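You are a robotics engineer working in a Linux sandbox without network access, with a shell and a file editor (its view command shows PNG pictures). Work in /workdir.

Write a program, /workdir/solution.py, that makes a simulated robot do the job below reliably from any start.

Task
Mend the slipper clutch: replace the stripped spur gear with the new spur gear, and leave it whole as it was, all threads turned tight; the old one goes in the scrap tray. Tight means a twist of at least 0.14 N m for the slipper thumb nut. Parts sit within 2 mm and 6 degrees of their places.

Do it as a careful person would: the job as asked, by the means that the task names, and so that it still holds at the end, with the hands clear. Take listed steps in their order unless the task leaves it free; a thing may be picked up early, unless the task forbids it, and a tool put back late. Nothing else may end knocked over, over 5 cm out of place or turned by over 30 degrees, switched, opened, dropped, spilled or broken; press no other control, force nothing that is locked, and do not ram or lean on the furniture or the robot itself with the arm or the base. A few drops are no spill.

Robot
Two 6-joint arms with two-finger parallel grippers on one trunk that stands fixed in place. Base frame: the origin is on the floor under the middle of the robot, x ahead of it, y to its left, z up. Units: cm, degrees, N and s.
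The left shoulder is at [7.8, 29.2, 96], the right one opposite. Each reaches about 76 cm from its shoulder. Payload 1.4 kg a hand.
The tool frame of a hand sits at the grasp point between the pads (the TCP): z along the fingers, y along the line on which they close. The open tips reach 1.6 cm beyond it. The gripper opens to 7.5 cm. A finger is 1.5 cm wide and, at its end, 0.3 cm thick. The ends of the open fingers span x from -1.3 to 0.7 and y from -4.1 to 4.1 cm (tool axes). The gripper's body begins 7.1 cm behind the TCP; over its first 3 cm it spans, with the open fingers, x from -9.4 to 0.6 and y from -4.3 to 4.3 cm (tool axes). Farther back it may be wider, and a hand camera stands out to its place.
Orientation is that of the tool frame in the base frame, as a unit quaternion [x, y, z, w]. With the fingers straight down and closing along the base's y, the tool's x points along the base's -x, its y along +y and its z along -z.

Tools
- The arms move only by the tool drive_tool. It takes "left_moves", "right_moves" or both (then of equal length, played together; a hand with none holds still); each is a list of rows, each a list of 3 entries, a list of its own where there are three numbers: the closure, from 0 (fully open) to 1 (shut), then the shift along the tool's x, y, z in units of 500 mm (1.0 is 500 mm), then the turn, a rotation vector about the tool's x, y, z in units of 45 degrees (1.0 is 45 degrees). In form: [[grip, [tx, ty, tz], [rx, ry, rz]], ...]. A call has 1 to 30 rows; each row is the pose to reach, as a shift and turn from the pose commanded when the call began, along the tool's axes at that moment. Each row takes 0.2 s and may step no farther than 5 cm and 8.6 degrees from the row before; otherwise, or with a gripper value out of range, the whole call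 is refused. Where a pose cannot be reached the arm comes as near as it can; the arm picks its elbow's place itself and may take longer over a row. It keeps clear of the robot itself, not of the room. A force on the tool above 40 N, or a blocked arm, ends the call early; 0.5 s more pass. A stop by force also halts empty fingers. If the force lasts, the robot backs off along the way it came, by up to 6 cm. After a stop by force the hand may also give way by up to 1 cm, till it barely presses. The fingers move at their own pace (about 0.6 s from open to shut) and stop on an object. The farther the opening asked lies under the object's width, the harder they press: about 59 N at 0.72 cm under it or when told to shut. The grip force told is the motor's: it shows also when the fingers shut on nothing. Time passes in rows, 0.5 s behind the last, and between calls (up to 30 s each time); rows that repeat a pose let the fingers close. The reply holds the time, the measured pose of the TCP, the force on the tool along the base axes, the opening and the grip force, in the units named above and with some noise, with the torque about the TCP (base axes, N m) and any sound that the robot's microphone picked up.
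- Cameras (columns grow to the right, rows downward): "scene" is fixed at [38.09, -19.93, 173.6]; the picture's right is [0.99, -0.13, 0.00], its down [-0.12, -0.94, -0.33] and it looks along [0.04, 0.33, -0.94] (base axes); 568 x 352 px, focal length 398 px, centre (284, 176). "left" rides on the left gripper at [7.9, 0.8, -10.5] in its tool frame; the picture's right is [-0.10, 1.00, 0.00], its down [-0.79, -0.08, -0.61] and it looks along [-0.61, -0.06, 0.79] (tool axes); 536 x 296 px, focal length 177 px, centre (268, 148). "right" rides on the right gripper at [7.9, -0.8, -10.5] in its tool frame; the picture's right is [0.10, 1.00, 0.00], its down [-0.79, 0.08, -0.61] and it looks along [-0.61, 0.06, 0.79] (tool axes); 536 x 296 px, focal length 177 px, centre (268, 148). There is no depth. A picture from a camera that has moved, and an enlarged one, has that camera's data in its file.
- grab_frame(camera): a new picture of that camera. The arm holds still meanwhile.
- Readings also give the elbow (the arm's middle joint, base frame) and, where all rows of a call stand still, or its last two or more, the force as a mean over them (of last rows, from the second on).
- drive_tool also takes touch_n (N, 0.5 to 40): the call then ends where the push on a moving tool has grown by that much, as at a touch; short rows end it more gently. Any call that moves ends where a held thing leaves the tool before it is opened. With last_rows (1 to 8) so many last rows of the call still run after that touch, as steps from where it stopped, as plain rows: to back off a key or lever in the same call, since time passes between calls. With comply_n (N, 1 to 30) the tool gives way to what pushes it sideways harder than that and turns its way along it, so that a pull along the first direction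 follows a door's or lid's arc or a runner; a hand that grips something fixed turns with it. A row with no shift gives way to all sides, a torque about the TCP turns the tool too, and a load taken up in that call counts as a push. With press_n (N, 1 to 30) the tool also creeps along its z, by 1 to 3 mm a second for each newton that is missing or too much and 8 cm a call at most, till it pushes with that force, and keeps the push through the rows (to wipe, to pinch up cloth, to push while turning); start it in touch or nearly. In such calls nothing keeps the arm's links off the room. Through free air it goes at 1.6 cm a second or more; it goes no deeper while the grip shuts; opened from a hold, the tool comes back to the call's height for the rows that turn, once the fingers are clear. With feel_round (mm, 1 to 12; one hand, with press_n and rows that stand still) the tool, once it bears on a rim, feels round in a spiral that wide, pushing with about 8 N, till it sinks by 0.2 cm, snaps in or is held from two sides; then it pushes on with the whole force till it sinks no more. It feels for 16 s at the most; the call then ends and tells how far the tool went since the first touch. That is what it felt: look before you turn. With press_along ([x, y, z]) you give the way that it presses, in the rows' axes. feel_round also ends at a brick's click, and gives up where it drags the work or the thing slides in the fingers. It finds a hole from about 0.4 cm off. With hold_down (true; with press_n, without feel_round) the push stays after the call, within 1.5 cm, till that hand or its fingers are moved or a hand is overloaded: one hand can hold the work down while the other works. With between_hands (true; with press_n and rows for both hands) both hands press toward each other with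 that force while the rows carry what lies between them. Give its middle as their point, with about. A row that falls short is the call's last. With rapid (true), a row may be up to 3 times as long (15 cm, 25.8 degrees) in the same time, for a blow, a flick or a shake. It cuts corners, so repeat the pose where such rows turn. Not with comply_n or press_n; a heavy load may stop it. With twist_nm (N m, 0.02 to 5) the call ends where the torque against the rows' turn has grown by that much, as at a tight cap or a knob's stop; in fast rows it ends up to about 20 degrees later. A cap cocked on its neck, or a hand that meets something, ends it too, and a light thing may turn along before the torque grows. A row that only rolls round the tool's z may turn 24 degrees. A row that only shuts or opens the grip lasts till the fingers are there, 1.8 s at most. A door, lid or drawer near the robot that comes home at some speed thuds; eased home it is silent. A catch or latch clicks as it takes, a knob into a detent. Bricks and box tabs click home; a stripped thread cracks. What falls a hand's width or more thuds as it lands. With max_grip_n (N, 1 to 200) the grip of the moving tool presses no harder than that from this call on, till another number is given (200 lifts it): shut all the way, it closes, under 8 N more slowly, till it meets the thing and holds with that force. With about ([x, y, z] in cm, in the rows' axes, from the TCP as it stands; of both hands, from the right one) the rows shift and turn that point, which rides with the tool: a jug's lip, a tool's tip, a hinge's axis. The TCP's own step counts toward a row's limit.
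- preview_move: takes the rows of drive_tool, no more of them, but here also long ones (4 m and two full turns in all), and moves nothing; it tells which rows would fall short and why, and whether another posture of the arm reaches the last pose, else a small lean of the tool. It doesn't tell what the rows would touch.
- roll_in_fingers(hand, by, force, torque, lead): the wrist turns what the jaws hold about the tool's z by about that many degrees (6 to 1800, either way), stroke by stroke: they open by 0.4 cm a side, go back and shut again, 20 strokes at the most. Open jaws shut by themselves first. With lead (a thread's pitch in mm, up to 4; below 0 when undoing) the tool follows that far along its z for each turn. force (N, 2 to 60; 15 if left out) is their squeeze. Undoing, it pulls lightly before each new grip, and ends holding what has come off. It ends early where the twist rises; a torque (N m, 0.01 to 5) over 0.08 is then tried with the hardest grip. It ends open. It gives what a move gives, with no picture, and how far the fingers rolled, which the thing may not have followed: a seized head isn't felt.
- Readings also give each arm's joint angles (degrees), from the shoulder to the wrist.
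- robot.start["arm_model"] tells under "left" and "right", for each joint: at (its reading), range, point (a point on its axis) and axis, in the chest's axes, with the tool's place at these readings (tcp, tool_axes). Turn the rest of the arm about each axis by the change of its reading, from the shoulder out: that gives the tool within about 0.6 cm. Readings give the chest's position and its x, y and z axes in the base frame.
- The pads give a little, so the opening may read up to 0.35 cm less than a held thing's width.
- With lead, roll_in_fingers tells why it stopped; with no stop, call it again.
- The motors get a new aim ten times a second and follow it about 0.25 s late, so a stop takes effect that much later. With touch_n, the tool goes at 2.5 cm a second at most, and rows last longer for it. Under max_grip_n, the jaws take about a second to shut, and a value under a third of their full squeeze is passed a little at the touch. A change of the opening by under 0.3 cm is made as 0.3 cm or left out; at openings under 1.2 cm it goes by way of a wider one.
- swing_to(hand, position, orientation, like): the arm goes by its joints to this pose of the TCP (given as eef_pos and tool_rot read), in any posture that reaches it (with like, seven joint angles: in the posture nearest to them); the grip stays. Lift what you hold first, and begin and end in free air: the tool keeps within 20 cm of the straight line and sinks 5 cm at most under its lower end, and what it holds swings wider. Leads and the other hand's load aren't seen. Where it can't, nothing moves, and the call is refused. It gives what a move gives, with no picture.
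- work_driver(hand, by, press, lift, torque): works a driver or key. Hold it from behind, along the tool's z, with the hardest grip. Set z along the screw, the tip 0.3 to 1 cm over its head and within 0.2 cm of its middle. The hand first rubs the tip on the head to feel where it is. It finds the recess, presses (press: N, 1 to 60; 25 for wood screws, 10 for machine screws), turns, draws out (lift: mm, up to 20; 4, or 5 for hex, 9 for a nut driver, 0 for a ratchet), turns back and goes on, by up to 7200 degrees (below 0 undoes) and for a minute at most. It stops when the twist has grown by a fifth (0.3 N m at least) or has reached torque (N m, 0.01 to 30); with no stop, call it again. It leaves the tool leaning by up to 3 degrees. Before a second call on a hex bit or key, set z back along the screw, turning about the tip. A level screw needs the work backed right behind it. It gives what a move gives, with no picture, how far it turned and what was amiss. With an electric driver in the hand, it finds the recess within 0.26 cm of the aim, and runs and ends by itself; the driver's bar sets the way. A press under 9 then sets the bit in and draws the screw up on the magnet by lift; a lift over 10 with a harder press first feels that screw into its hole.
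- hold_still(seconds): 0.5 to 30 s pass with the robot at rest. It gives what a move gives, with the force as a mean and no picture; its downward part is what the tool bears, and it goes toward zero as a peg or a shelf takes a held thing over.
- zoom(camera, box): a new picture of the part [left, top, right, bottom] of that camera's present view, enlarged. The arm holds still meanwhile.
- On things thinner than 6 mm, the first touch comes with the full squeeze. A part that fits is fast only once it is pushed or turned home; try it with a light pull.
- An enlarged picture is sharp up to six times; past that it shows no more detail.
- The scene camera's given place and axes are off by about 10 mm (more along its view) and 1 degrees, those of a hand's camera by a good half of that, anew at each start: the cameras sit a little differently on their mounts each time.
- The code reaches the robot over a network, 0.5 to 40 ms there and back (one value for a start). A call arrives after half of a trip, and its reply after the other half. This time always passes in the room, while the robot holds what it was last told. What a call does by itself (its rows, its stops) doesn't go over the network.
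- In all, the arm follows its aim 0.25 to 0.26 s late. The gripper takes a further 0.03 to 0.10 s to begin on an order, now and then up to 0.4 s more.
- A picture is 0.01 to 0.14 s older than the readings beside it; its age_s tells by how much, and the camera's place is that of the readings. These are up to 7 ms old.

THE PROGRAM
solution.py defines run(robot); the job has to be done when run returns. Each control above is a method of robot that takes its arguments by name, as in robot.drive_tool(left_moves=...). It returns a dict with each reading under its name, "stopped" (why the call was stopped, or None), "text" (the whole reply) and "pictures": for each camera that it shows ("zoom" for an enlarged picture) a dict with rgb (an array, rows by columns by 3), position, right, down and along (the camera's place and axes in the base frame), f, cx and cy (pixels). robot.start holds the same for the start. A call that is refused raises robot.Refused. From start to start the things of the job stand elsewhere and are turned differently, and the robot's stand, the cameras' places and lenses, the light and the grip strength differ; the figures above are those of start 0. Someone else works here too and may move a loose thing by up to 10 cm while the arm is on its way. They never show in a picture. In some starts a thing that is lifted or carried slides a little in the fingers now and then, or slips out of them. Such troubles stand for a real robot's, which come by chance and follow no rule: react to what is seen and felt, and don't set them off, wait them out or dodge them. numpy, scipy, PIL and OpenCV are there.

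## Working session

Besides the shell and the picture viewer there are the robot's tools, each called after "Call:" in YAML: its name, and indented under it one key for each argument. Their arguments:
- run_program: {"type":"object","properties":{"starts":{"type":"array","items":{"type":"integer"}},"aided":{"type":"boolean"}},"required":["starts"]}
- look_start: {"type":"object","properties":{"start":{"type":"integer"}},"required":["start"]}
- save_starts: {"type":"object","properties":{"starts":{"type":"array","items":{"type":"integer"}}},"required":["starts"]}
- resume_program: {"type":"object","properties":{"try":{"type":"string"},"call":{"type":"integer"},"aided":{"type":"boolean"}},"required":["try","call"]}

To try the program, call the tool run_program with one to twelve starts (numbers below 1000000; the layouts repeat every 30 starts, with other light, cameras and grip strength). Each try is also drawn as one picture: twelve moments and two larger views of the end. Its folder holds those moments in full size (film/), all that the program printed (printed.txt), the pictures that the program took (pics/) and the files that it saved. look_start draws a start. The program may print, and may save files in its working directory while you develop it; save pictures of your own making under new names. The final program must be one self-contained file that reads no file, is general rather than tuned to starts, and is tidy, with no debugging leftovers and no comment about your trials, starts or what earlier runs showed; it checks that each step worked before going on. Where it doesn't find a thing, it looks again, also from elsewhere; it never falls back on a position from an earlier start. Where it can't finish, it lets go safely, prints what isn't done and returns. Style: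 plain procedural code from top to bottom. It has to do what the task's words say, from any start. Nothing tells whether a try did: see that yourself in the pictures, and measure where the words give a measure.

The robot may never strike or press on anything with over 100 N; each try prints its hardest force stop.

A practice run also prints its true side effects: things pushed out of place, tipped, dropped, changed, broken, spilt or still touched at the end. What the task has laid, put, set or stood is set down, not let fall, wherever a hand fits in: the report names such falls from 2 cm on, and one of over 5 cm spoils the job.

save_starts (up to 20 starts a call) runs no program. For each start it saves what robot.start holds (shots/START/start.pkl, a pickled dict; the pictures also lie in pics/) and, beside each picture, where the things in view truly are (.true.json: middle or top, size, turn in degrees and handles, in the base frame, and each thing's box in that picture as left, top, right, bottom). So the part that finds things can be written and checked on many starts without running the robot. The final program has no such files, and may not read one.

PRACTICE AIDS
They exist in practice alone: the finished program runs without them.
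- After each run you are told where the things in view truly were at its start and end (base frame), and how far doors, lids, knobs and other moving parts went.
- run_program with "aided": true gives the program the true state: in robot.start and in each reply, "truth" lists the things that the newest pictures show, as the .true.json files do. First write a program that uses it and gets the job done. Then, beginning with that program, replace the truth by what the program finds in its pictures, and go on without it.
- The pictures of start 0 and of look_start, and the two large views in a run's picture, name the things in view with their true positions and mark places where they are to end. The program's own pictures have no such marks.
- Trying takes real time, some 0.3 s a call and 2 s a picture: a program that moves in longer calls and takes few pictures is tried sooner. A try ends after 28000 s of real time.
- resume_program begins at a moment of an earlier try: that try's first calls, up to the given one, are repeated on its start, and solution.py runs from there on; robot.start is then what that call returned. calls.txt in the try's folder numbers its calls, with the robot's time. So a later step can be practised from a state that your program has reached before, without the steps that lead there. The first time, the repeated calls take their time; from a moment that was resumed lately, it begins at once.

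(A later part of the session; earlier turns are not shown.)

```bash
cd /workdir && wc -l src/*.py && cat src/_head.py src/a_geom.py src/b_arm.py
```

```text
   16 src/_head.py
   49 src/a_geom.py
  221 src/b_arm.py
  217 src/c_vision.py
  109 src/d_look.py
  118 src/e_parts.py
  205 src/f_room.py
  305 src/g_find.py
  231 src/h_handle.py
  359 src/i_clutch.py
  123 src/j_run.py
 1953 total
"""Replace the stripped spur gear of a slipper clutch.

The thumb nut, the spring and the outer plate come off the shaft and are stood on the mat, the stripped gear goes in
the scrap tray, and the new gear, the plate, the spring and the nut go back on. The nut is tightened to a measured
twist. A hand finds its true place from the grid printed on the mat, and finds each part by fitting its outline to the
hand camera's picture. Lengths are in cm; the steps are listed in STEPS, near the end.
"""
from itertools import product

import cv2
import numpy as np
from numpy.linalg import inv, norm
from scipy import ndimage
from scipy.optimize import least_squares
from scipy.spatial.transform import Rotation

# ---------------------------------------------------------------- geometry

def turn(vector):
    """Rotation matrix of a rotation vector (radians)."""
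    return cv2.Rodrigues(np.asarray(vector, float))[0]


def turn_vector(matrix):
    return Rotation.from_matrix(matrix).as_rotvec()


def yaw_matrix(degrees):
    return turn([0, 0, np.radians(degrees)])


def frame(position=(0, 0, 0), rotation=np.eye(3)):
    pose = np.eye(4)
    pose[:3, :3] = rotation
    pose[:3, 3] = position
    return pose


def carry(pose, points):
    """Points of a frame, seen from the frame in which its pose is given."""
    return np.asarray(points, float) @ pose[:3, :3].T + pose[:3, 3]


def nudged(pose, step):
    """A pose shifted by step[:3] and turned about its own origin by step[3:]."""
    return frame(pose[:3, 3] + step[:3], turn(step[3:]) @ pose[:3, :3])


def gap(goal, pose):
    """The step that leads from pose to goal."""
    return np.r_[goal[:3, 3] - pose[:3, 3], turn_vector(goal[:3, :3] @ pose[:3, :3].T)]


def wrap(value, period):
    return (value + period / 2) % period - period / 2


def unit(vectors):
    return vectors / (np.linalg.norm(vectors, axis=-1, keepdims=True) + 1e-12)


def bearing(vector):
    return np.degrees(np.arctan2(vector[1], vector[0]))



# ---------------------------------------------------------------- the arms
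# Poses are true tool poses in the mat frame: origin in the middle of the mat's top, x from the
# gearbox toward the motor, z up. The motors read a little off; the offset is learnt from pictures.

JOINTS = [0, 1, 3, 4, 5, 6]
FRICTION = np.radians([0.3, 0.9, 0.55, 0.62, 0.55, 0.33])
DROOP = np.radians([0, 0.2, 0.05, 0.1, 0, 0])
FULL_OPENING = 7.5
DOUBTS = np.r_[[0.03] * 6, [0.02] * 4, [0.5] * 3, [0.02] * 3, [2.0] * 3, 0.01, 0.01, 0.06]
PLAY = np.radians([0.18, 0.05, 0.05, 0.08, 0.1, 0.1])

job = {}


def call(name, **arguments):
    reply = getattr(job["robot"], name)(**arguments)
    job["readings"].update(reply)
    return reply


def reading(arm, name):
    return np.array(job["readings"][arm["side"] + "_" + name], float)


def finger_gap(arm):
    return float(reading(arm, "gripper_width"))


def read_pose(arm):
    return frame(reading(arm, "eef_pos"), Rotation.from_quat(reading(arm, "tool_rot")).as_matrix())


def read_angles(arm):
    return solve_angles(arm, read_pose(arm), np.radians(reading(arm, "joint angles")[JOINTS]), 0)[0]


def forget_offsets(arm):
    arm.update(offsets=np.zeros(len(DOUBTS) + 6), spread=np.diag(np.r_[DOUBTS, PLAY] ** 2))


def make_arm(side):
    start = job["robot"].start
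    model = start["arm_model"][side]
    chest = frame(start["chest position"], np.array(start["chest axes"], float).T)
    u, _, vt = np.linalg.svd(np.array(model["tool_axes"], float).T)
    arm = {"side": side, "axes": unit(np.array(model["axis"], float)[JOINTS]) @ chest[:3, :3].T,
           "points": carry(chest, np.array(model["point"])[JOINTS]), "zero": np.radians(model["at"])[JOINTS],
           "limits": np.radians(model["range"])[JOINTS].T, "tool": chest @ frame(model["tcp"], u @ vt),
           "opening": FULL_OPENING, "holds": None, "calibrated": False}
    forget_offsets(arm)
    arm["aim"] = read_angles(arm)
    arm["lens"] = make_view(start["pictures"][side])
    arm["eye"] = arm["mount"] = inv(read_pose(arm)) @ arm["lens"]["claimed"]
    return arm


def forward(arm, angles):
    """The tool pose that the motors read at these joint angles, and its change with each joint."""
    link, axes, points = frame(), [], []
    for axis, point, change in zip(arm["axes"], arm["points"], angles - arm["zero"]):
        axes.append(link[:3, :3] @ axis)
        points.append(carry(link, point))
        rotation = turn(axis * change)
        link = link @ frame(point - rotation @ point, rotation)
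    pose = link @ arm["tool"]
    return pose, np.hstack([np.cross(axes, pose[:3, 3] - points), axes]).T


def offset_terms(pose, slopes):
    """How joint offsets, sag, the hand's seat, the mat's place and joint play shift the tool."""
    terms = np.zeros((6, len(DOUBTS) + 6))
    terms[:, :6] = terms[:, 22:] = slopes
    terms[:, 6:10] = slopes[:, 1:5] * slopes[2, 1:5] / 30
    terms[:3, 10:13] = terms[3:, 13:16] = pose[:3, :3]
    terms[:, 16:22] = np.eye(6)
    terms[:3, 19:22] = np.cross(np.eye(3), pose[:3, 3] - job["mat"][:3, 3]).T
    return terms


def true_pose(arm, angles=None):
    pose, slopes = forward(arm, read_angles(arm) if angles is None else angles)
    return inv(job["mat"]) @ nudged(pose, offset_terms(pose, slopes) @ arm["offsets"])


def learn_offsets(arm, seen):
    """Kalman update of the offsets with a tool pose that a picture gave."""
    pose, slopes = forward(arm, read_angles(arm))
    terms, spread = offset_terms(pose, slopes), arm["spread"]
    spread[22:], spread[:, 22:] = 0, 0
    spread += np.diag(np.r_[0.01 * DOUBTS, PLAY] ** 2)
    arm["offsets"][22:] = 0
    noise = np.diag(np.r_[[0.015] * 3, [0.001] * 3] ** 2)
    gain = spread @ terms.T @ inv(terms @ spread @ terms.T + noise)
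    arm["offsets"] += gain @ (gap(job["mat"] @ seen, pose) - terms @ arm["offsets"])
    arm["spread"] = spread - gain @ terms @ spread


def solve_angles(arm, goal, angles, corrected=1):
    """Joint angles for a pose in the base frame, and whether they reach it."""
    for _ in range(25):
        pose, slopes = forward(arm, angles)
        miss = gap(goal, nudged(pose, offset_terms(pose, slopes) @ arm["offsets"]) if corrected else pose)
        if norm(miss[:3]) + 20 * norm(miss[3:]) < 0.003:
            return angles, True
        step = np.linalg.solve(slopes.T @ slopes + 1e-5 * np.eye(6), slopes.T @ miss)
        angles = angles + step * min(1, 0.4 / np.abs(step).max())
    return angles, False


def joint_room(arm, angles):
    """Degrees left to the nearest joint limit."""
    return np.degrees(min((angles - arm["limits"][0]).min(), (arm["limits"][1] - angles).min()))


def hand_pose(place, heading, tilt):
    """Fingers down and closing level, leaning forward by tilt along this heading."""
    return frame(place, yaw_matrix(heading) @ turn([0, -np.radians(tilt), 0]) @ np.diag([-1.0, 1, -1]))


def row_shares(way, step):
    """How far along a way each row goes, slowly at both ends."""
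    count = int(np.ceil(max(norm(way[:3]) / step, np.degrees(norm(way[3:])) / 5.5, 1)))
    shares = np.array([0.4] + [1.0] * count + [0.4]) if count > 1 else np.ones(2)
    return np.cumsum(shares) / shares.sum()


def between(start, goal, step):
    """Poses on the straight way from start (left out) to goal."""
    way = gap(goal, start)
    return [nudged(start, way * share) for share in row_shares(way, step)]


def joint_path(arm, poses):
    """The present joint angles and those of these poses, or None if one is out of reach."""
    path = [read_angles(arm)]
    for pose in poses:
        angles, reached = solve_angles(arm, job["mat"] @ pose, path[-1])
        if not reached or joint_room(arm, angles) < min(0.7, joint_room(arm, path[0]) - 0.3):
            return None
        path.append(angles)
    return path


def tool_row(arm, step):
    return [1 - arm["opening"] / FULL_OPENING, (step[:3, 3] / 50).tolist(),
            (np.degrees(turn_vector(step[:3, :3])) / 45).tolist()]


def send(arm, aims, **options):
    """Play rows of joint angles as tool rows, in as many calls as it takes. Tells why they were stopped."""
    rows = [arm["aim"]]
    for aim in aims:
        way = gap(forward(arm, aim)[0], forward(arm, rows[-1])[0])
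        # A nearly straight elbow has to move slowly and be given time to settle, or the hand swings on after it.
        elbow_step = np.radians(np.interp(np.degrees(min(aim[2], rows[-1][2])), [28, 40, 52], [0.7, 1.5, 4.5]))
        steps = max(norm(way[:3]) / 4.6, np.degrees(norm(way[3:])) / 8.2, abs(aim[2] - rows[-1][2]) / elbow_step)
        rows += list(np.linspace(rows[-1], aim, int(steps) + 2)[1:])
    rows += [rows[-1]] * (4 if np.degrees(rows[-1][2]) < 38 else 0)
    for first in range(1, len(rows), 30):
        origin = inv(forward(arm, arm["aim"])[0])
        moves = [tool_row(arm, origin @ forward(arm, aim)[0]) for aim in rows[first:first + 30]]
        reply = call("drive_tool", **{arm["side"] + "_moves": moves}, **options)
        arm["aim"] = rows[first:first + 30][-1]
        stopped = reply["stopped"] or next((key for key in reply if "out of reach" in key), None)
        if stopped:
            say("STOPPED", stopped) if "torque" not in stopped else None  #D
            arm["aim"] = read_angles(arm)
            return stopped
    return None


def check_stop(arm, stopped):
    """Raise a setback if the held part has left the fingers or the move was cut short."""
    if arm["holds"] and abs(finger_gap(arm) - WIDTHS[arm["holds"][0]]) > 0.4:
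        job["missing"], arm["holds"] = arm["holds"][0], None
        raise RuntimeError("the %s slipped out of the fingers" % job["missing"])
    if stopped:
        raise RuntimeError("the %s arm was stopped: %s" % (arm["side"], stopped))


def drive(arm, path, **options):
    """Go along a path of joint angles, each joint's aim ahead of it by its friction. Tells of a stop by twist."""
    if path is None:
        raise RuntimeError("the %s arm cannot reach where it has to go" % arm["side"])
    lead, aims = np.clip(arm["aim"] + DROOP - path[0], -FRICTION, FRICTION), []
    for before, angles in zip(path, path[1:]):
        lead = np.clip(lead + 30 * (angles - before), -FRICTION, FRICTION)
        aims.append(np.clip(angles + lead - DROOP, arm["limits"][0] + 0.002, arm["limits"][1] - 0.002))
    stopped = send(arm, aims, **options)
    job.setdefault("moves", []).append((arm["side"], path, aims, read_angles(arm), stopped))  #D
    check_stop(arm, None if "twist_nm" in options else stopped)
    return stopped


def move(arm, goal, step=2.5):
    drive(arm, joint_path(arm, between(true_pose(arm), goal, step)))


def relax(arm):
    """Aim at where the joints are, so that none of them is about to slip."""
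    check_stop(arm, send(arm, [read_angles(arm) - DROOP]))


def reset_aim(arm):
    """Rows go from the commanded pose, which is not known after a stop. In free air, command the present pose."""
    angles = read_angles(arm) - DROOP
    pose = forward(arm, angles)[0]
    try:
        call("swing_to", hand=arm["side"], position=pose[:3, 3].tolist(), like=reading(arm, "joint angles").tolist(),
             orientation=Rotation.from_matrix(pose[:3, :3]).as_quat().tolist())
        say("reset", norm(read_pose(arm)[:3, 3] - pose[:3, 3]).round(2), job["readings"]["stopped"])  #D
        arm["aim"] = angles
    except job["robot"].Refused as refusal:
        say("RESET REFUSED", refusal)  #D
        print("The %s arm keeps its aim: %s" % (arm["side"], refusal))


def set_fingers(arm, opening, **options):
    arm["opening"] = float(np.clip(opening, 0, FULL_OPENING))
    send(arm, [arm["aim"]], **options)
```

```bash
cd /workdir && cat src/c_vision.py src/d_look.py src/e_parts.py
```

```text
# ---------------------------------------------------------------- pictures

def make_view(picture):
    """A picture with its lens data and the camera pose that the motors claim."""
    axes = np.array([picture["right"], picture["down"], picture["along"]], float).T
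    u, _, vt = np.linalg.svd(axes)
    rgb = np.asarray(picture["rgb"])[..., :3]
    return {"rgb": rgb, "f": picture["f"], "centre": np.array([picture["cx"], picture["cy"]], float),
            "claimed": frame(picture["position"], u @ vt),
            "soft": cv2.GaussianBlur(16 * np.sqrt(rgb.astype(np.float32) + 6), (0, 0), 0.8)}


def project(view, points, camera=None):
    local = carry(inv(view["pose"] if camera is None else camera), points)
    return view["centre"] + view["f"] * local[..., :2] / np.maximum(local[..., 2:], 0.1)


def on_level(view, pixels, height):
    """Where the rays through these pixels meet the level plane at this height."""
    flat = (np.asarray(pixels, float) - view["centre"]) / view["f"]
    rays = np.concatenate([flat, np.ones_like(flat[..., :1])], -1) @ view["pose"][:3, :3].T
    eye = view["pose"][:3, 3]
    return eye + rays * (height - eye[2]) / np.minimum(rays[..., 2:], -1e-3)


def sample(image, pixels):
    """Image values at a two-dimensional array of pixel places."""
    grid = (pixels - 0.5).astype(np.float32)
    return cv2.remap(image, grid[..., 0], grid[..., 1], cv2.INTER_LINEAR, borderMode=cv2.BORDER_REPLICATE)


def in_picture(view, pixels, margin=2):
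    rows, columns = view["rgb"].shape[:2]
    return np.all((pixels > margin) & (pixels < np.array([columns, rows]) - margin), -1)


def colour_mask(view, name):
    """The pixels of one colour. "bluish" is the mat with its bright lines, "mat" its ground alone."""
    smooth = cv2.GaussianBlur(view["rgb"].astype(np.float32), (0, 0), 1.0) + 1
    r, g, b = smooth[..., 0], smooth[..., 1], smooth[..., 2]
    bluish = (b > 1.08 * r) & (g > 1.04 * r) & (r > 0.36 * b) & (g > 0.6 * b) & (b > 0.93 * g) & (b > 35)
    mat = bluish & (b > 1.22 * r) & (g > 1.14 * r) & (b > 60)
    level = np.percentile(g[mat], 70) if mat.sum() > 500 else 180.0
    low, high = smooth.min(-1), smooth.max(-1)
    return {"bluish": bluish, "mat": mat & (g > 0.5 * level),
            "nut": (r < 0.42 * b) & (g < 0.68 * b) & (b > 40),
            "plate": (b < 0.42 * r) & (g > 0.55 * r) & (g < 1.02 * r) & (r > 45),
            "spring": (g > 1.35 * r) & (g > 1.15 * b) & (g > 25),
            "tray": (g < 0.52 * r) & (b < 0.58 * r) & (r > 50),
            "new gear": (low > 0.8 * high) & (low > min(0.95 * level, 205)) & (r > 0.88 * b),
            "old gear": (low > 0.62 * high) & (high < 0.8 * level) & ~mat}[name]


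# ---------------------------------------------------------------- camera pose from the mat's grid

def grid_line_points(view):
    """Rays to the middles of the bright lines on the mat, their directions and their strengths."""
    rgb = view["rgb"]
    light = np.log(rgb[..., 0].astype(np.float32) * 0.6 + rgb[..., 1].astype(np.float32) * 0.4 + 8)
    gx, gy, xx, xy, yy = [ndimage.gaussian_filter(light, 1.2, order=order)
                          for order in ((0, 1), (1, 0), (0, 2), (1, 1), (2, 0))]
    root = np.sqrt((xx - yy) ** 2 / 4 + xy ** 2)
    across, along = (xx + yy) / 2 - root, (xx + yy) / 2 + root
    angle = 0.5 * np.arctan2(2 * xy, xx - yy) + np.pi / 2
    shift = -(gx * np.cos(angle) + gy * np.sin(angle)) / np.minimum(across, -1e-6)
    du, dv = shift * np.cos(angle), shift * np.sin(angle)
    good = (across < -0.003) & (np.abs(along) < -0.45 * across) & (np.abs(du) < 0.55) & (np.abs(dv) < 0.55)
    good &= ndimage.binary_erosion(colour_mask(view, "bluish"), iterations=3)
    weight = np.maximum(-across, 0) ** 2
    angle = 0.5 * np.arctan2(ndimage.gaussian_filter(weight * np.sin(2 * angle), 1.5),
                             ndimage.gaussian_filter(weight * np.cos(2 * angle), 1.5))[good]
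    v, u = np.nonzero(good)
    flat = (np.c_[u + 0.5 + du[good], v + 0.5 + dv[good]] - view["centre"]) / view["f"]
    return np.c_[flat, np.ones(len(u))], np.c_[-np.sin(angle), np.cos(angle), np.zeros(len(u))], -across[good]


def line_bearings(rays, directions, rotation):
    normals = np.cross(rays, directions) @ rotation.T
    return np.arctan2(normals[:, 0], -normals[:, 1])


def square_up(rays, directions, rotation):
    """Turn the camera until the lines run along the mat's axes."""
    for spread in np.radians([8, 8, 5, 5, 3, 3, 2, 2, 2]):
        angles = line_bearings(rays, directions, rotation)
        error = wrap(angles, np.pi / 2)
        slope = np.array([wrap(line_bearings(rays, directions, turn(1e-4 * axis) @ rotation) - angles, np.pi) / 1e-4
                          for axis in np.eye(3)]).T
        weight = 1 / (1 + (error / spread) ** 2) ** 2 / (1 + 0.3 * np.sum(slope ** 2, 1))
        normal = slope.T @ (slope * weight[:, None]) + 1e-3 * np.eye(3)
        rotation = turn(-np.linalg.solve(normal, slope.T @ (weight * error))) @ rotation
    return rotation


def grid_pose(view, guess, height_doubt=1.5):
    """Camera pose in the mat frame from the 1 cm and 5 cm lines, or None if too few are seen."""
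    rays, directions, strength = grid_line_points(view)
    steep = (unit(rays) @ guess[:3, :3].T)[:, 2] < -0.33
    if steep.sum() < 300:
        return None
    rays, directions, strength = rays[steep], directions[steep], strength[steep]
    rotation = square_up(rays, directions, guess[:3, :3])
    angles = line_bearings(rays, directions, rotation)
    straight = np.abs(wrap(angles, np.pi / 2)) < np.radians(7)
    rays, strength = rays[straight], strength[straight]
    family = (np.abs(wrap(angles[straight], np.pi)) < np.pi / 4).astype(int)
    if min(family.sum(), (1 - family).sum()) < 100:
        return None
    each = np.arange(len(rays))
    world = rays @ rotation.T
    spots = world[:, :2] / -world[:, 2:]
    spread = np.sum((spots - np.median(spots, 0)) ** 2, 1)
    weight = np.exp(-spread * guess[2, 3] ** 2 / 98)
    heights = guess[2, 3] + np.arange(-height_doubt, height_doubt, 0.03)
    waves = [np.exp(2j * np.pi * np.outer(heights, spots[family == k, k])) @ weight[family == k] for k in (0, 1)]
    best = np.argmax(np.abs(waves[0]) + np.abs(waves[1]))
    place = np.r_[[-np.angle(wave[best]) / (2 * np.pi) for wave in waves], heights[best]]
    for width, span in ((0.15, 7), (0.12, 10), (0.08, 15), (0.05, 30), (0.03, 50), (0.03, 50), (0.02, 50), (0.02, 50)):
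        world = rays @ rotation.T
        spots = world[:, :2] / -world[:, 2:]
        cross = spots[each, family]
        error = wrap(place[family] + place[2] * cross, 1.0)
        slope = np.zeros((len(rays), 6))
        slope[each, family] = 1
        slope[:, 2] = cross
        for k in range(3):
            moved = np.cross(np.eye(3)[k], world)
            slope[:, 3 + k] = place[2] * (moved[each, family] + cross * moved[:, 2]) / -world[:, 2]
        weight = np.exp(-spread * place[2] ** 2 / (2 * span ** 2)) / (1 + (error / width) ** 2) ** 2
        weight /= 1 + np.sum(spots ** 2, 1)
        normal = slope.T @ (slope * weight[:, None]) + 1e-6 * np.eye(6)
        step = -np.linalg.solve(normal, slope.T @ (weight * error))
        place, rotation = place + step[:3], turn(step[3:]) @ rotation
    fits = np.abs(error) < 0.08
    if fits.mean() < 0.65 or 0.03 * np.sqrt(np.diag(inv(normal))[:3].max()) > 0.06:
        return None
    number = np.round(place[family] + place[2] * cross).astype(int) % 5
    for k in (0, 1):
        bold = np.array([strength[fits & (family == k) & (number == j)].sum()
                         / (np.sum(fits & (family == k) & (number == j)) + 20) for j in range(5)])
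        clear = np.sort(bold)[-1] > 1.4 * np.sort(bold)[-2]
        place[k] = guess[k, 3] + wrap(place[k] - np.argmax(bold) - guess[k, 3], 5 if clear else 1)
    return frame(place, rotation)


# ---------------------------------------------------------------- fitting outlines to edges

def outline_pixels(view, outline, camera=None):
    """Pixels and unit normals of an outline given as points and tangents."""
    points, tangents = outline
    pixels = project(view, points, camera)
    along = unit(project(view, points + 0.01 * tangents, camera) - pixels)
    return pixels, np.c_[-along[:, 1], along[:, 0]]


def edge_offsets(view, pixels, normals, reach):
    """For each pixel, how far along its normal the nearest strong edge lies, and its strength."""
    steps = np.arange(-reach - 1, reach + 1.01, 0.5)
    strip = sample(view["soft"], pixels[:, None] + steps[None, :, None] * normals[:, None])
    slope = np.linalg.norm(strip[:, 2:] - strip[:, :-2], axis=2) / np.sqrt(3)
    steps = steps[1:-1]
    peaks = (slope[:, 1:-1] >= slope[:, :-2]) & (slope[:, 1:-1] >= slope[:, 2:])
    liking = peaks * np.sqrt(slope[:, 1:-1]) * np.exp(-0.5 * (steps[1:-1] / reach) ** 2)
    best, each = np.argmax(liking, 1) + 1, np.arange(len(pixels))
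    before, top, after = slope[each, best - 1], slope[each, best], slope[each, best + 1]
    fine = np.clip(0.5 * (before - after) / np.minimum(before - 2 * top + after, -1e-6), -0.5, 0.5)
    return steps[best] + 0.5 * fine, top * peaks.any(1) * in_picture(view, pixels)


def edge_map(view, pixels, normals, reach):
    """How well an outline lies on edges, for every shift of up to reach pixels."""
    pad = reach + 1
    gx, gy = [np.pad(cv2.Sobel(view["soft"], cv2.CV_32F, *order) / 8, ((pad, pad), (pad, pad), (0, 0)))
              for order in ((1, 0), (0, 1))]
    xx, xy, yy = (gx * gx).mean(2), (gx * gy).mean(2), (gy * gy).mean(2)
    score = np.zeros((2 * reach + 1, 2 * reach + 1), np.float32)
    seen = in_picture(view, pixels, 0)
    for (u, v), (a, b) in zip(pixels[seen].astype(int), normals[seen]):
        cut = np.s_[v + 1:v + 2 * reach + 2, u + 1:u + 2 * reach + 2]
        across = a * a * xx[cut] + 2 * a * b * xy[cut] + b * b * yy[cut]
        total = xx[cut] + yy[cut]
        score += (across / (total + 1e-3)) ** 4 * total / (total + 12)
    return score / len(pixels)


def best_shift(score):
    score = cv2.GaussianBlur(score, (0, 0), 1.0)
    v, u = np.unravel_index(np.argmax(score), score.shape)
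    return np.array([u, v], float) - len(score) // 2, float(score[v, u])


def fit_outline(views, draw, start, doubt, reaches=(5, 3, 2, 2, 1.5), centre=None):
    """Adjust numbers until draw(view, numbers), pixels and normals, lies on edges in all views.

    Returns the numbers and the share of the outline that found its edge.
    """
    numbers, doubt = np.array(start, float), np.asarray(doubt, float)
    centre = numbers.copy() if centre is None else centre
    for reach in reaches:
        slopes, offsets, strengths = [], [], []
        for view in views:
            pixels, normals = draw(view, numbers)
            offset, strength = edge_offsets(view, pixels, normals, reach)
            slopes.append(np.array([np.sum((draw(view, numbers + 1e-4 * axis)[0] - pixels) * normals, 1) / 1e-4
                                    for axis in np.eye(len(numbers))]).T)
            offsets.append(offset)
            strengths.append(strength)
        slope, offset, strength = np.vstack(slopes), np.concatenate(offsets), np.concatenate(strengths)
        step = np.zeros(len(numbers))
        for width in (reach, reach / 2, reach / 3):
            weight = strength ** 2 / (strength ** 2 + 36) / (1 + ((offset - slope @ step) / width) ** 2) ** 2
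            step = np.linalg.solve(slope.T @ (slope * weight[:, None]) + np.diag(doubt ** -2.0),
                                   slope.T @ (weight * offset) + (centre - numbers) / doubt ** 2)
        numbers += step
    return numbers, float(np.mean((strength > 3) & (np.abs(offset - slope @ step) < 0.9)))



# ---------------------------------------------------------------- looking with a hand's camera

UPPER_MIDDLE = np.array([268, 74])


def line_outline(start, end, count):
    return np.linspace(start, end, count), np.tile(unit(np.subtract(end, start)), (count, 1))


def ring_outline(radius, height, count=48):
    angles = np.arange(count) * 2 * np.pi / count
    ring = np.c_[np.cos(angles), np.sin(angles), np.zeros(count)]
    return radius * ring + [0, 0, height], np.c_[-ring[:, 1], ring[:, 0], ring[:, 2]]


def joined(outlines):
    return [np.vstack([outline[k] for outline in outlines]) for k in (0, 1)]


def finger_outline(side, opening):
    """Edges of one finger's end in the tool frame."""
    y = 0.5165 * opening
    parts = [line_outline([0.62, y + 0.192, 1.4], [0.62, y + 0.451, -0.04], 24),
             line_outline([0.6, y + 0.07, 1.57], [0.6, y + 0.15, 1.57], 6)]
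    if opening > 1:
        parts.append(line_outline([0.35, y - 0.09, 1.6], [-0.35, y - 0.09, 1.6], 10))
    return [part * [1, side, 1] for part in joined(parts)]


def hand_view(arm, picture):
    """The view of a hand's camera. If the arm has crept on since its last reading, the picture tells where to."""
    view = make_view(picture)
    tool = view["claimed"] @ inv(arm["mount"])
    if norm(tool[:3, 3] - reading(arm, "eef_pos")) > 0.17:
        say("crept", tool[:3, 3] - reading(arm, "eef_pos"))  #D
        job["readings"].update({arm["side"] + "_eef_pos": tool[:3, 3],
                                arm["side"] + "_tool_rot": Rotation.from_matrix(tool[:3, :3]).as_quat()})
    return view


def enlarged(arm, middle, times):
    """An enlarged picture about a pixel of the hand's camera."""
    size = np.array(arm["lens"]["rgb"].shape[1::-1])
    corner = np.round(np.clip(middle - size / times / 2, 0, size - size / times))
    box = np.r_[corner, corner + np.floor(size / times)].astype(int).tolist()
    return hand_view(arm, call("zoom", camera=arm["side"], box=box)["pictures"]["zoom"])


def pixel_of(arm, point):
    """Where the hand's camera now sees a point of the tool frame."""
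    return project(arm["lens"], point, arm["eye"])


def calibrate_eye(arm):
    """Find the camera's true seat on the hand from the open and the shut fingertips."""
    views = []
    for opening in (0, FULL_OPENING):
        set_fingers(arm, opening)
        views.append(dict(enlarged(arm, pixel_of(arm, [0, 0, 1.0]), 3.35), opening=opening))
    eye, step = arm["eye"], np.zeros(6)
    doubt = np.r_[[1.0] * 3, [0.012] * 3]
    tips = np.array([[0.6, -4, 1.57], [0.6, 4, 1.57]])
    seen = [project(views[1], tip, eye)
            + best_shift(edge_map(views[1], *outline_pixels(views[1], finger_outline(side, FULL_OPENING), eye), 70))[0]
            for side, tip in zip((-1, 1), tips)]
    step = least_squares(lambda x: np.r_[np.ravel(project(views[1], tips, nudged(eye, x)) - seen), x / doubt], step).x

    def draw(view, numbers):
        return outline_pixels(view, joined([finger_outline(side, view["opening"]) for side in (-1, 1)]),
                              nudged(eye, numbers))

    step, share = fit_outline(views, draw, step, doubt, (8, 8, 5, 5, 3, 3, 2, 2), np.zeros(6))
    say("eye", arm["side"], step, share)  #D
    if share > 0.6:
        arm.update(eye=nudged(eye, step), calibrated=True)


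def height_doubt(arm):
    terms = offset_terms(*forward(arm, read_angles(arm)))
    return float(np.clip(3 * np.sqrt(terms[2] @ arm["spread"] @ terms[2]), 0.5, 3))


def placed(arm, view):
    """Add to a fresh view of a hand's camera where the camera, the hand and its load are."""
    tool = true_pose(arm)
    view.update(pose=tool @ arm["eye"], tool=tool, opening=finger_gap(arm), load=arm["holds"])
    job.setdefault("views", {})[len(LOG) - 1] = {k: view[k] for k in ("pose", "tool", "opening", "load")}  #D
    return view


def locate(arm):
    """Take a picture of the mat and learn from its grid where the hand truly is. Returns the view."""
    view = enlarged(arm, UPPER_MIDDLE, 2)
    pose = grid_pose(view, true_pose(arm) @ arm["eye"], height_doubt(arm))
    say("locate", arm["side"], None if pose is None else gap(pose @ inv(arm["eye"]), true_pose(arm)) * [1, 1, 1, 57, 57, 57])  #D
    if pose is not None:
        learn_offsets(arm, pose @ inv(arm["eye"]))
        job.setdefault("looks", []).append((arm["side"], read_angles(arm), pose @ inv(arm["eye"]), len(job.get("moves", []))))  #D
    return placed(arm, view)


def close_view(arm, point, times):
    """An enlarged picture of a point of the mat frame."""
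    return placed(arm, enlarged(arm, pixel_of(arm, carry(inv(true_pose(arm)), point)), times))


def wide_view(arm):
    return placed(arm, hand_view(arm, call("grab_frame", camera=arm["side"])["pictures"][arm["side"]]))

# ---------------------------------------------------------------- the parts and their outlines
# A part's frame has its origin in the middle of its foot. Solids are (radius, bottom, top).

SOLIDS = {"nut": [(1.02, 0, 1.1)], "spring": [(0.55, 0, 1.3)], "plate": [(1.69, 0, 0.33), (0.89, 0.33, 1.14)],
          "old gear": [(2.59, 0, 0.81)], "new gear": [(2.59, 0, 0.81)],
          "shaft": [(1.7, 6.4, 6.5), (0.295, 6.5, 10.64), (0.225, 10.64, 10.71)]}
BORES = {"nut": 0.32, "plate": 0.35, "old gear": 0.315, "new gear": 0.315}
SPINS = {"spring": np.arange(0, 360, 30), "old gear": np.arange(0, 6.6, 1.67), "new gear": np.arange(0, 6.6, 1.67)}
TEETH, TOOTH_TIP = 54, 2.8
WIDTHS = {"nut": 2.0, "spring": 1.04, "plate": 1.72, "old gear": 5.2, "new gear": 5.2}
SEATS = {"old gear": 6.5, "new gear": 6.5, "plate": 7.3, "spring": 8.45, "nut": 9.75}
LOOSE_NUT_SEAT, LAST_THREAD, THREAD_FOOT = 10.37, 10.341, 9.17


def solid_outline(radius, bottom, top, eye, toothed=False):
    if toothed:
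        tips, roots = ring_outline(TOOTH_TIP, top, TEETH), ring_outline(radius, top, TEETH)
        flanks = [[part @ yaw_matrix(side * 80 / TEETH) for part in
                   (ring_outline((radius + TOOTH_TIP) / 2, top, TEETH)[0],
                    unit(ring_outline(1, 0, TEETH)[0]) @ yaw_matrix(-20 * side))] for side in (-1, 1)]
        return joined([tips, [part @ yaw_matrix(180 / TEETH) for part in roots]] + flanks)
    count = int(24 + 30 * radius)
    edges = [ring_outline(radius, top, count), ring_outline(radius, bottom, count)]
    for side in (-1, 1):
        edge = yaw_matrix(bearing(eye) + side * np.degrees(np.arccos(min(1, radius / norm(eye[:2])))))[:, 0] * radius
        edges.append(line_outline(edge + [0, 0, bottom], edge + [0, 0, top], int(10 * (top - bottom)) + 1))
    return joined(edges)


def coil_outline(eye):
    radius, wire = 0.455, 0.087
    turns = np.linspace(0, 4, 120)
    line = np.c_[radius * np.cos(2 * np.pi * turns), radius * np.sin(2 * np.pi * turns),
                 np.interp(turns, [0, 1, 3, 4], [0.08, 0.255, 1.045, 1.22])]
    tangents = unit(np.gradient(line, axis=0))
    across = wire * unit(np.cross(tangents, eye - line))
    points, twice = np.vstack([line + across, line - across]), np.vstack([tangents, tangents])
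    rays, offsets = unit(eye - points)[:, None], line[None] - points[:, None]
    ahead = np.sum(offsets * rays, 2)
    free = ~np.any((ahead > 2 * wire) & (np.sum(offsets ** 2, 2) - ahead ** 2 < (0.9 * wire) ** 2), 1)
    return points[free], twice[free]


def part_outline(name, eye):
    if name == "spring":
        return coil_outline(eye)
    edges = [solid_outline(*solid, eye, "gear" in name) for solid in SOLIDS[name]]
    if name in BORES:
        edges.append(ring_outline(BORES[name], SOLIDS[name][-1][2], 36))
    return joined(edges)


def hidden(view, points, things):
    """Which points lie behind the fingers or behind the solids of these (name, pose) things."""
    steps = np.r_[0.05:1:0.05, 1:8:0.12]
    ways = points[:, None] + steps[:, None] * unit(view["pose"][:3, 3] - points)[:, None]
    x, y, z = np.moveaxis(carry(inv(view["tool"]), ways), -1, 0)
    y = np.abs(y) - 0.5165 * view["opening"]
    inside = (z < 1.65) & (x < 0.67) & (x > 0.9 * z - 2.1) & (y > -0.12) & (y < 0.55 - 0.19 * z)
    for name, pose in things:
        local = carry(inv(pose), ways)
        for radius, bottom, top in SOLIDS[name]:
            inside |= ((np.hypot(local[..., 0], local[..., 1]) < radius - 0.02)
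                       & (local[..., 2] > bottom + 0.005) & (local[..., 2] < top - 0.005))
    return inside.any(1)


def seen_outline(view, name, pose, others=()):
    """The edges of a part at this pose that the view can see, in the part's frame."""
    points, tangents = part_outline(name, carry(inv(pose), view["pose"][:3, 3]))
    things = list(others) + ([] if name == "spring" else [(name, pose)])
    free = ~hidden(view, carry(pose, points), things) & in_picture(view, project(view, carry(pose, points)), -20)
    return points[free], tangents[free]


def drawn(view, outline, pose):
    return outline_pixels(view, (carry(pose, outline[0]), outline[1] @ pose[:3, :3].T))


def refine_part(view, name, pose, doubt, others=(), prior=None, reaches=(5, 3, 2, 2)):
    """Fit a part's pose to the edges near it. Returns it, and the share of its outline that was found."""
    outline = seen_outline(view, name, pose, others)
    if len(outline[0]) < 25:
        return pose, 0.0
    centre = np.zeros(6) if prior is None else gap(prior, pose) * [1, 1, 1, 1, 1, 0]
    step, share = fit_outline([view], lambda _, numbers: drawn(view, outline, nudged(pose, numbers)),
                              np.zeros(6), doubt, reaches, centre)
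    return nudged(pose, step), share


def search_part(view, name, poses, reach, others=(), level=True):
    """Shift each of these poses across the view to where it fits best; the best come first."""
    found = []
    for pose in poses:
        outline = seen_outline(view, name, pose, others)
        if len(outline[0]) < 25:
            continue
        shift, score = best_shift(edge_map(view, *drawn(view, outline, pose), reach))
        top = carry(pose, [0, 0, SOLIDS[name][-1][2]])
        if level:
            moved = on_level(view, project(view, top) + shift, top[2]) - top
        else:
            moved = view["pose"][:3, :2] @ shift * carry(inv(view["pose"]), top)[2] / view["f"]
        found.append((score, frame(moved) @ pose))
    return [pose for _, pose in sorted(found, key=lambda each: -each[0])]


def spun(name, pose):
    return [pose @ frame(rotation=yaw_matrix(spin)) for spin in SPINS.get(name, [0])]


def fit_resting(view, name, place, reach=40, others=()):
    """The pose of an upright part that stands at about this place."""
    doubt = [1, 1, 0.003, 0.0005, 0.0005, 0.3 if name in SPINS else 1e-4]
    fits = [refine_part(view, name, pose, doubt, others)
            for pose in search_part(view, name, spun(name, frame(place)), reach, others)[:2]]
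    return max(fits, key=lambda fit: fit[1], default=(frame(place), 0.0))
```

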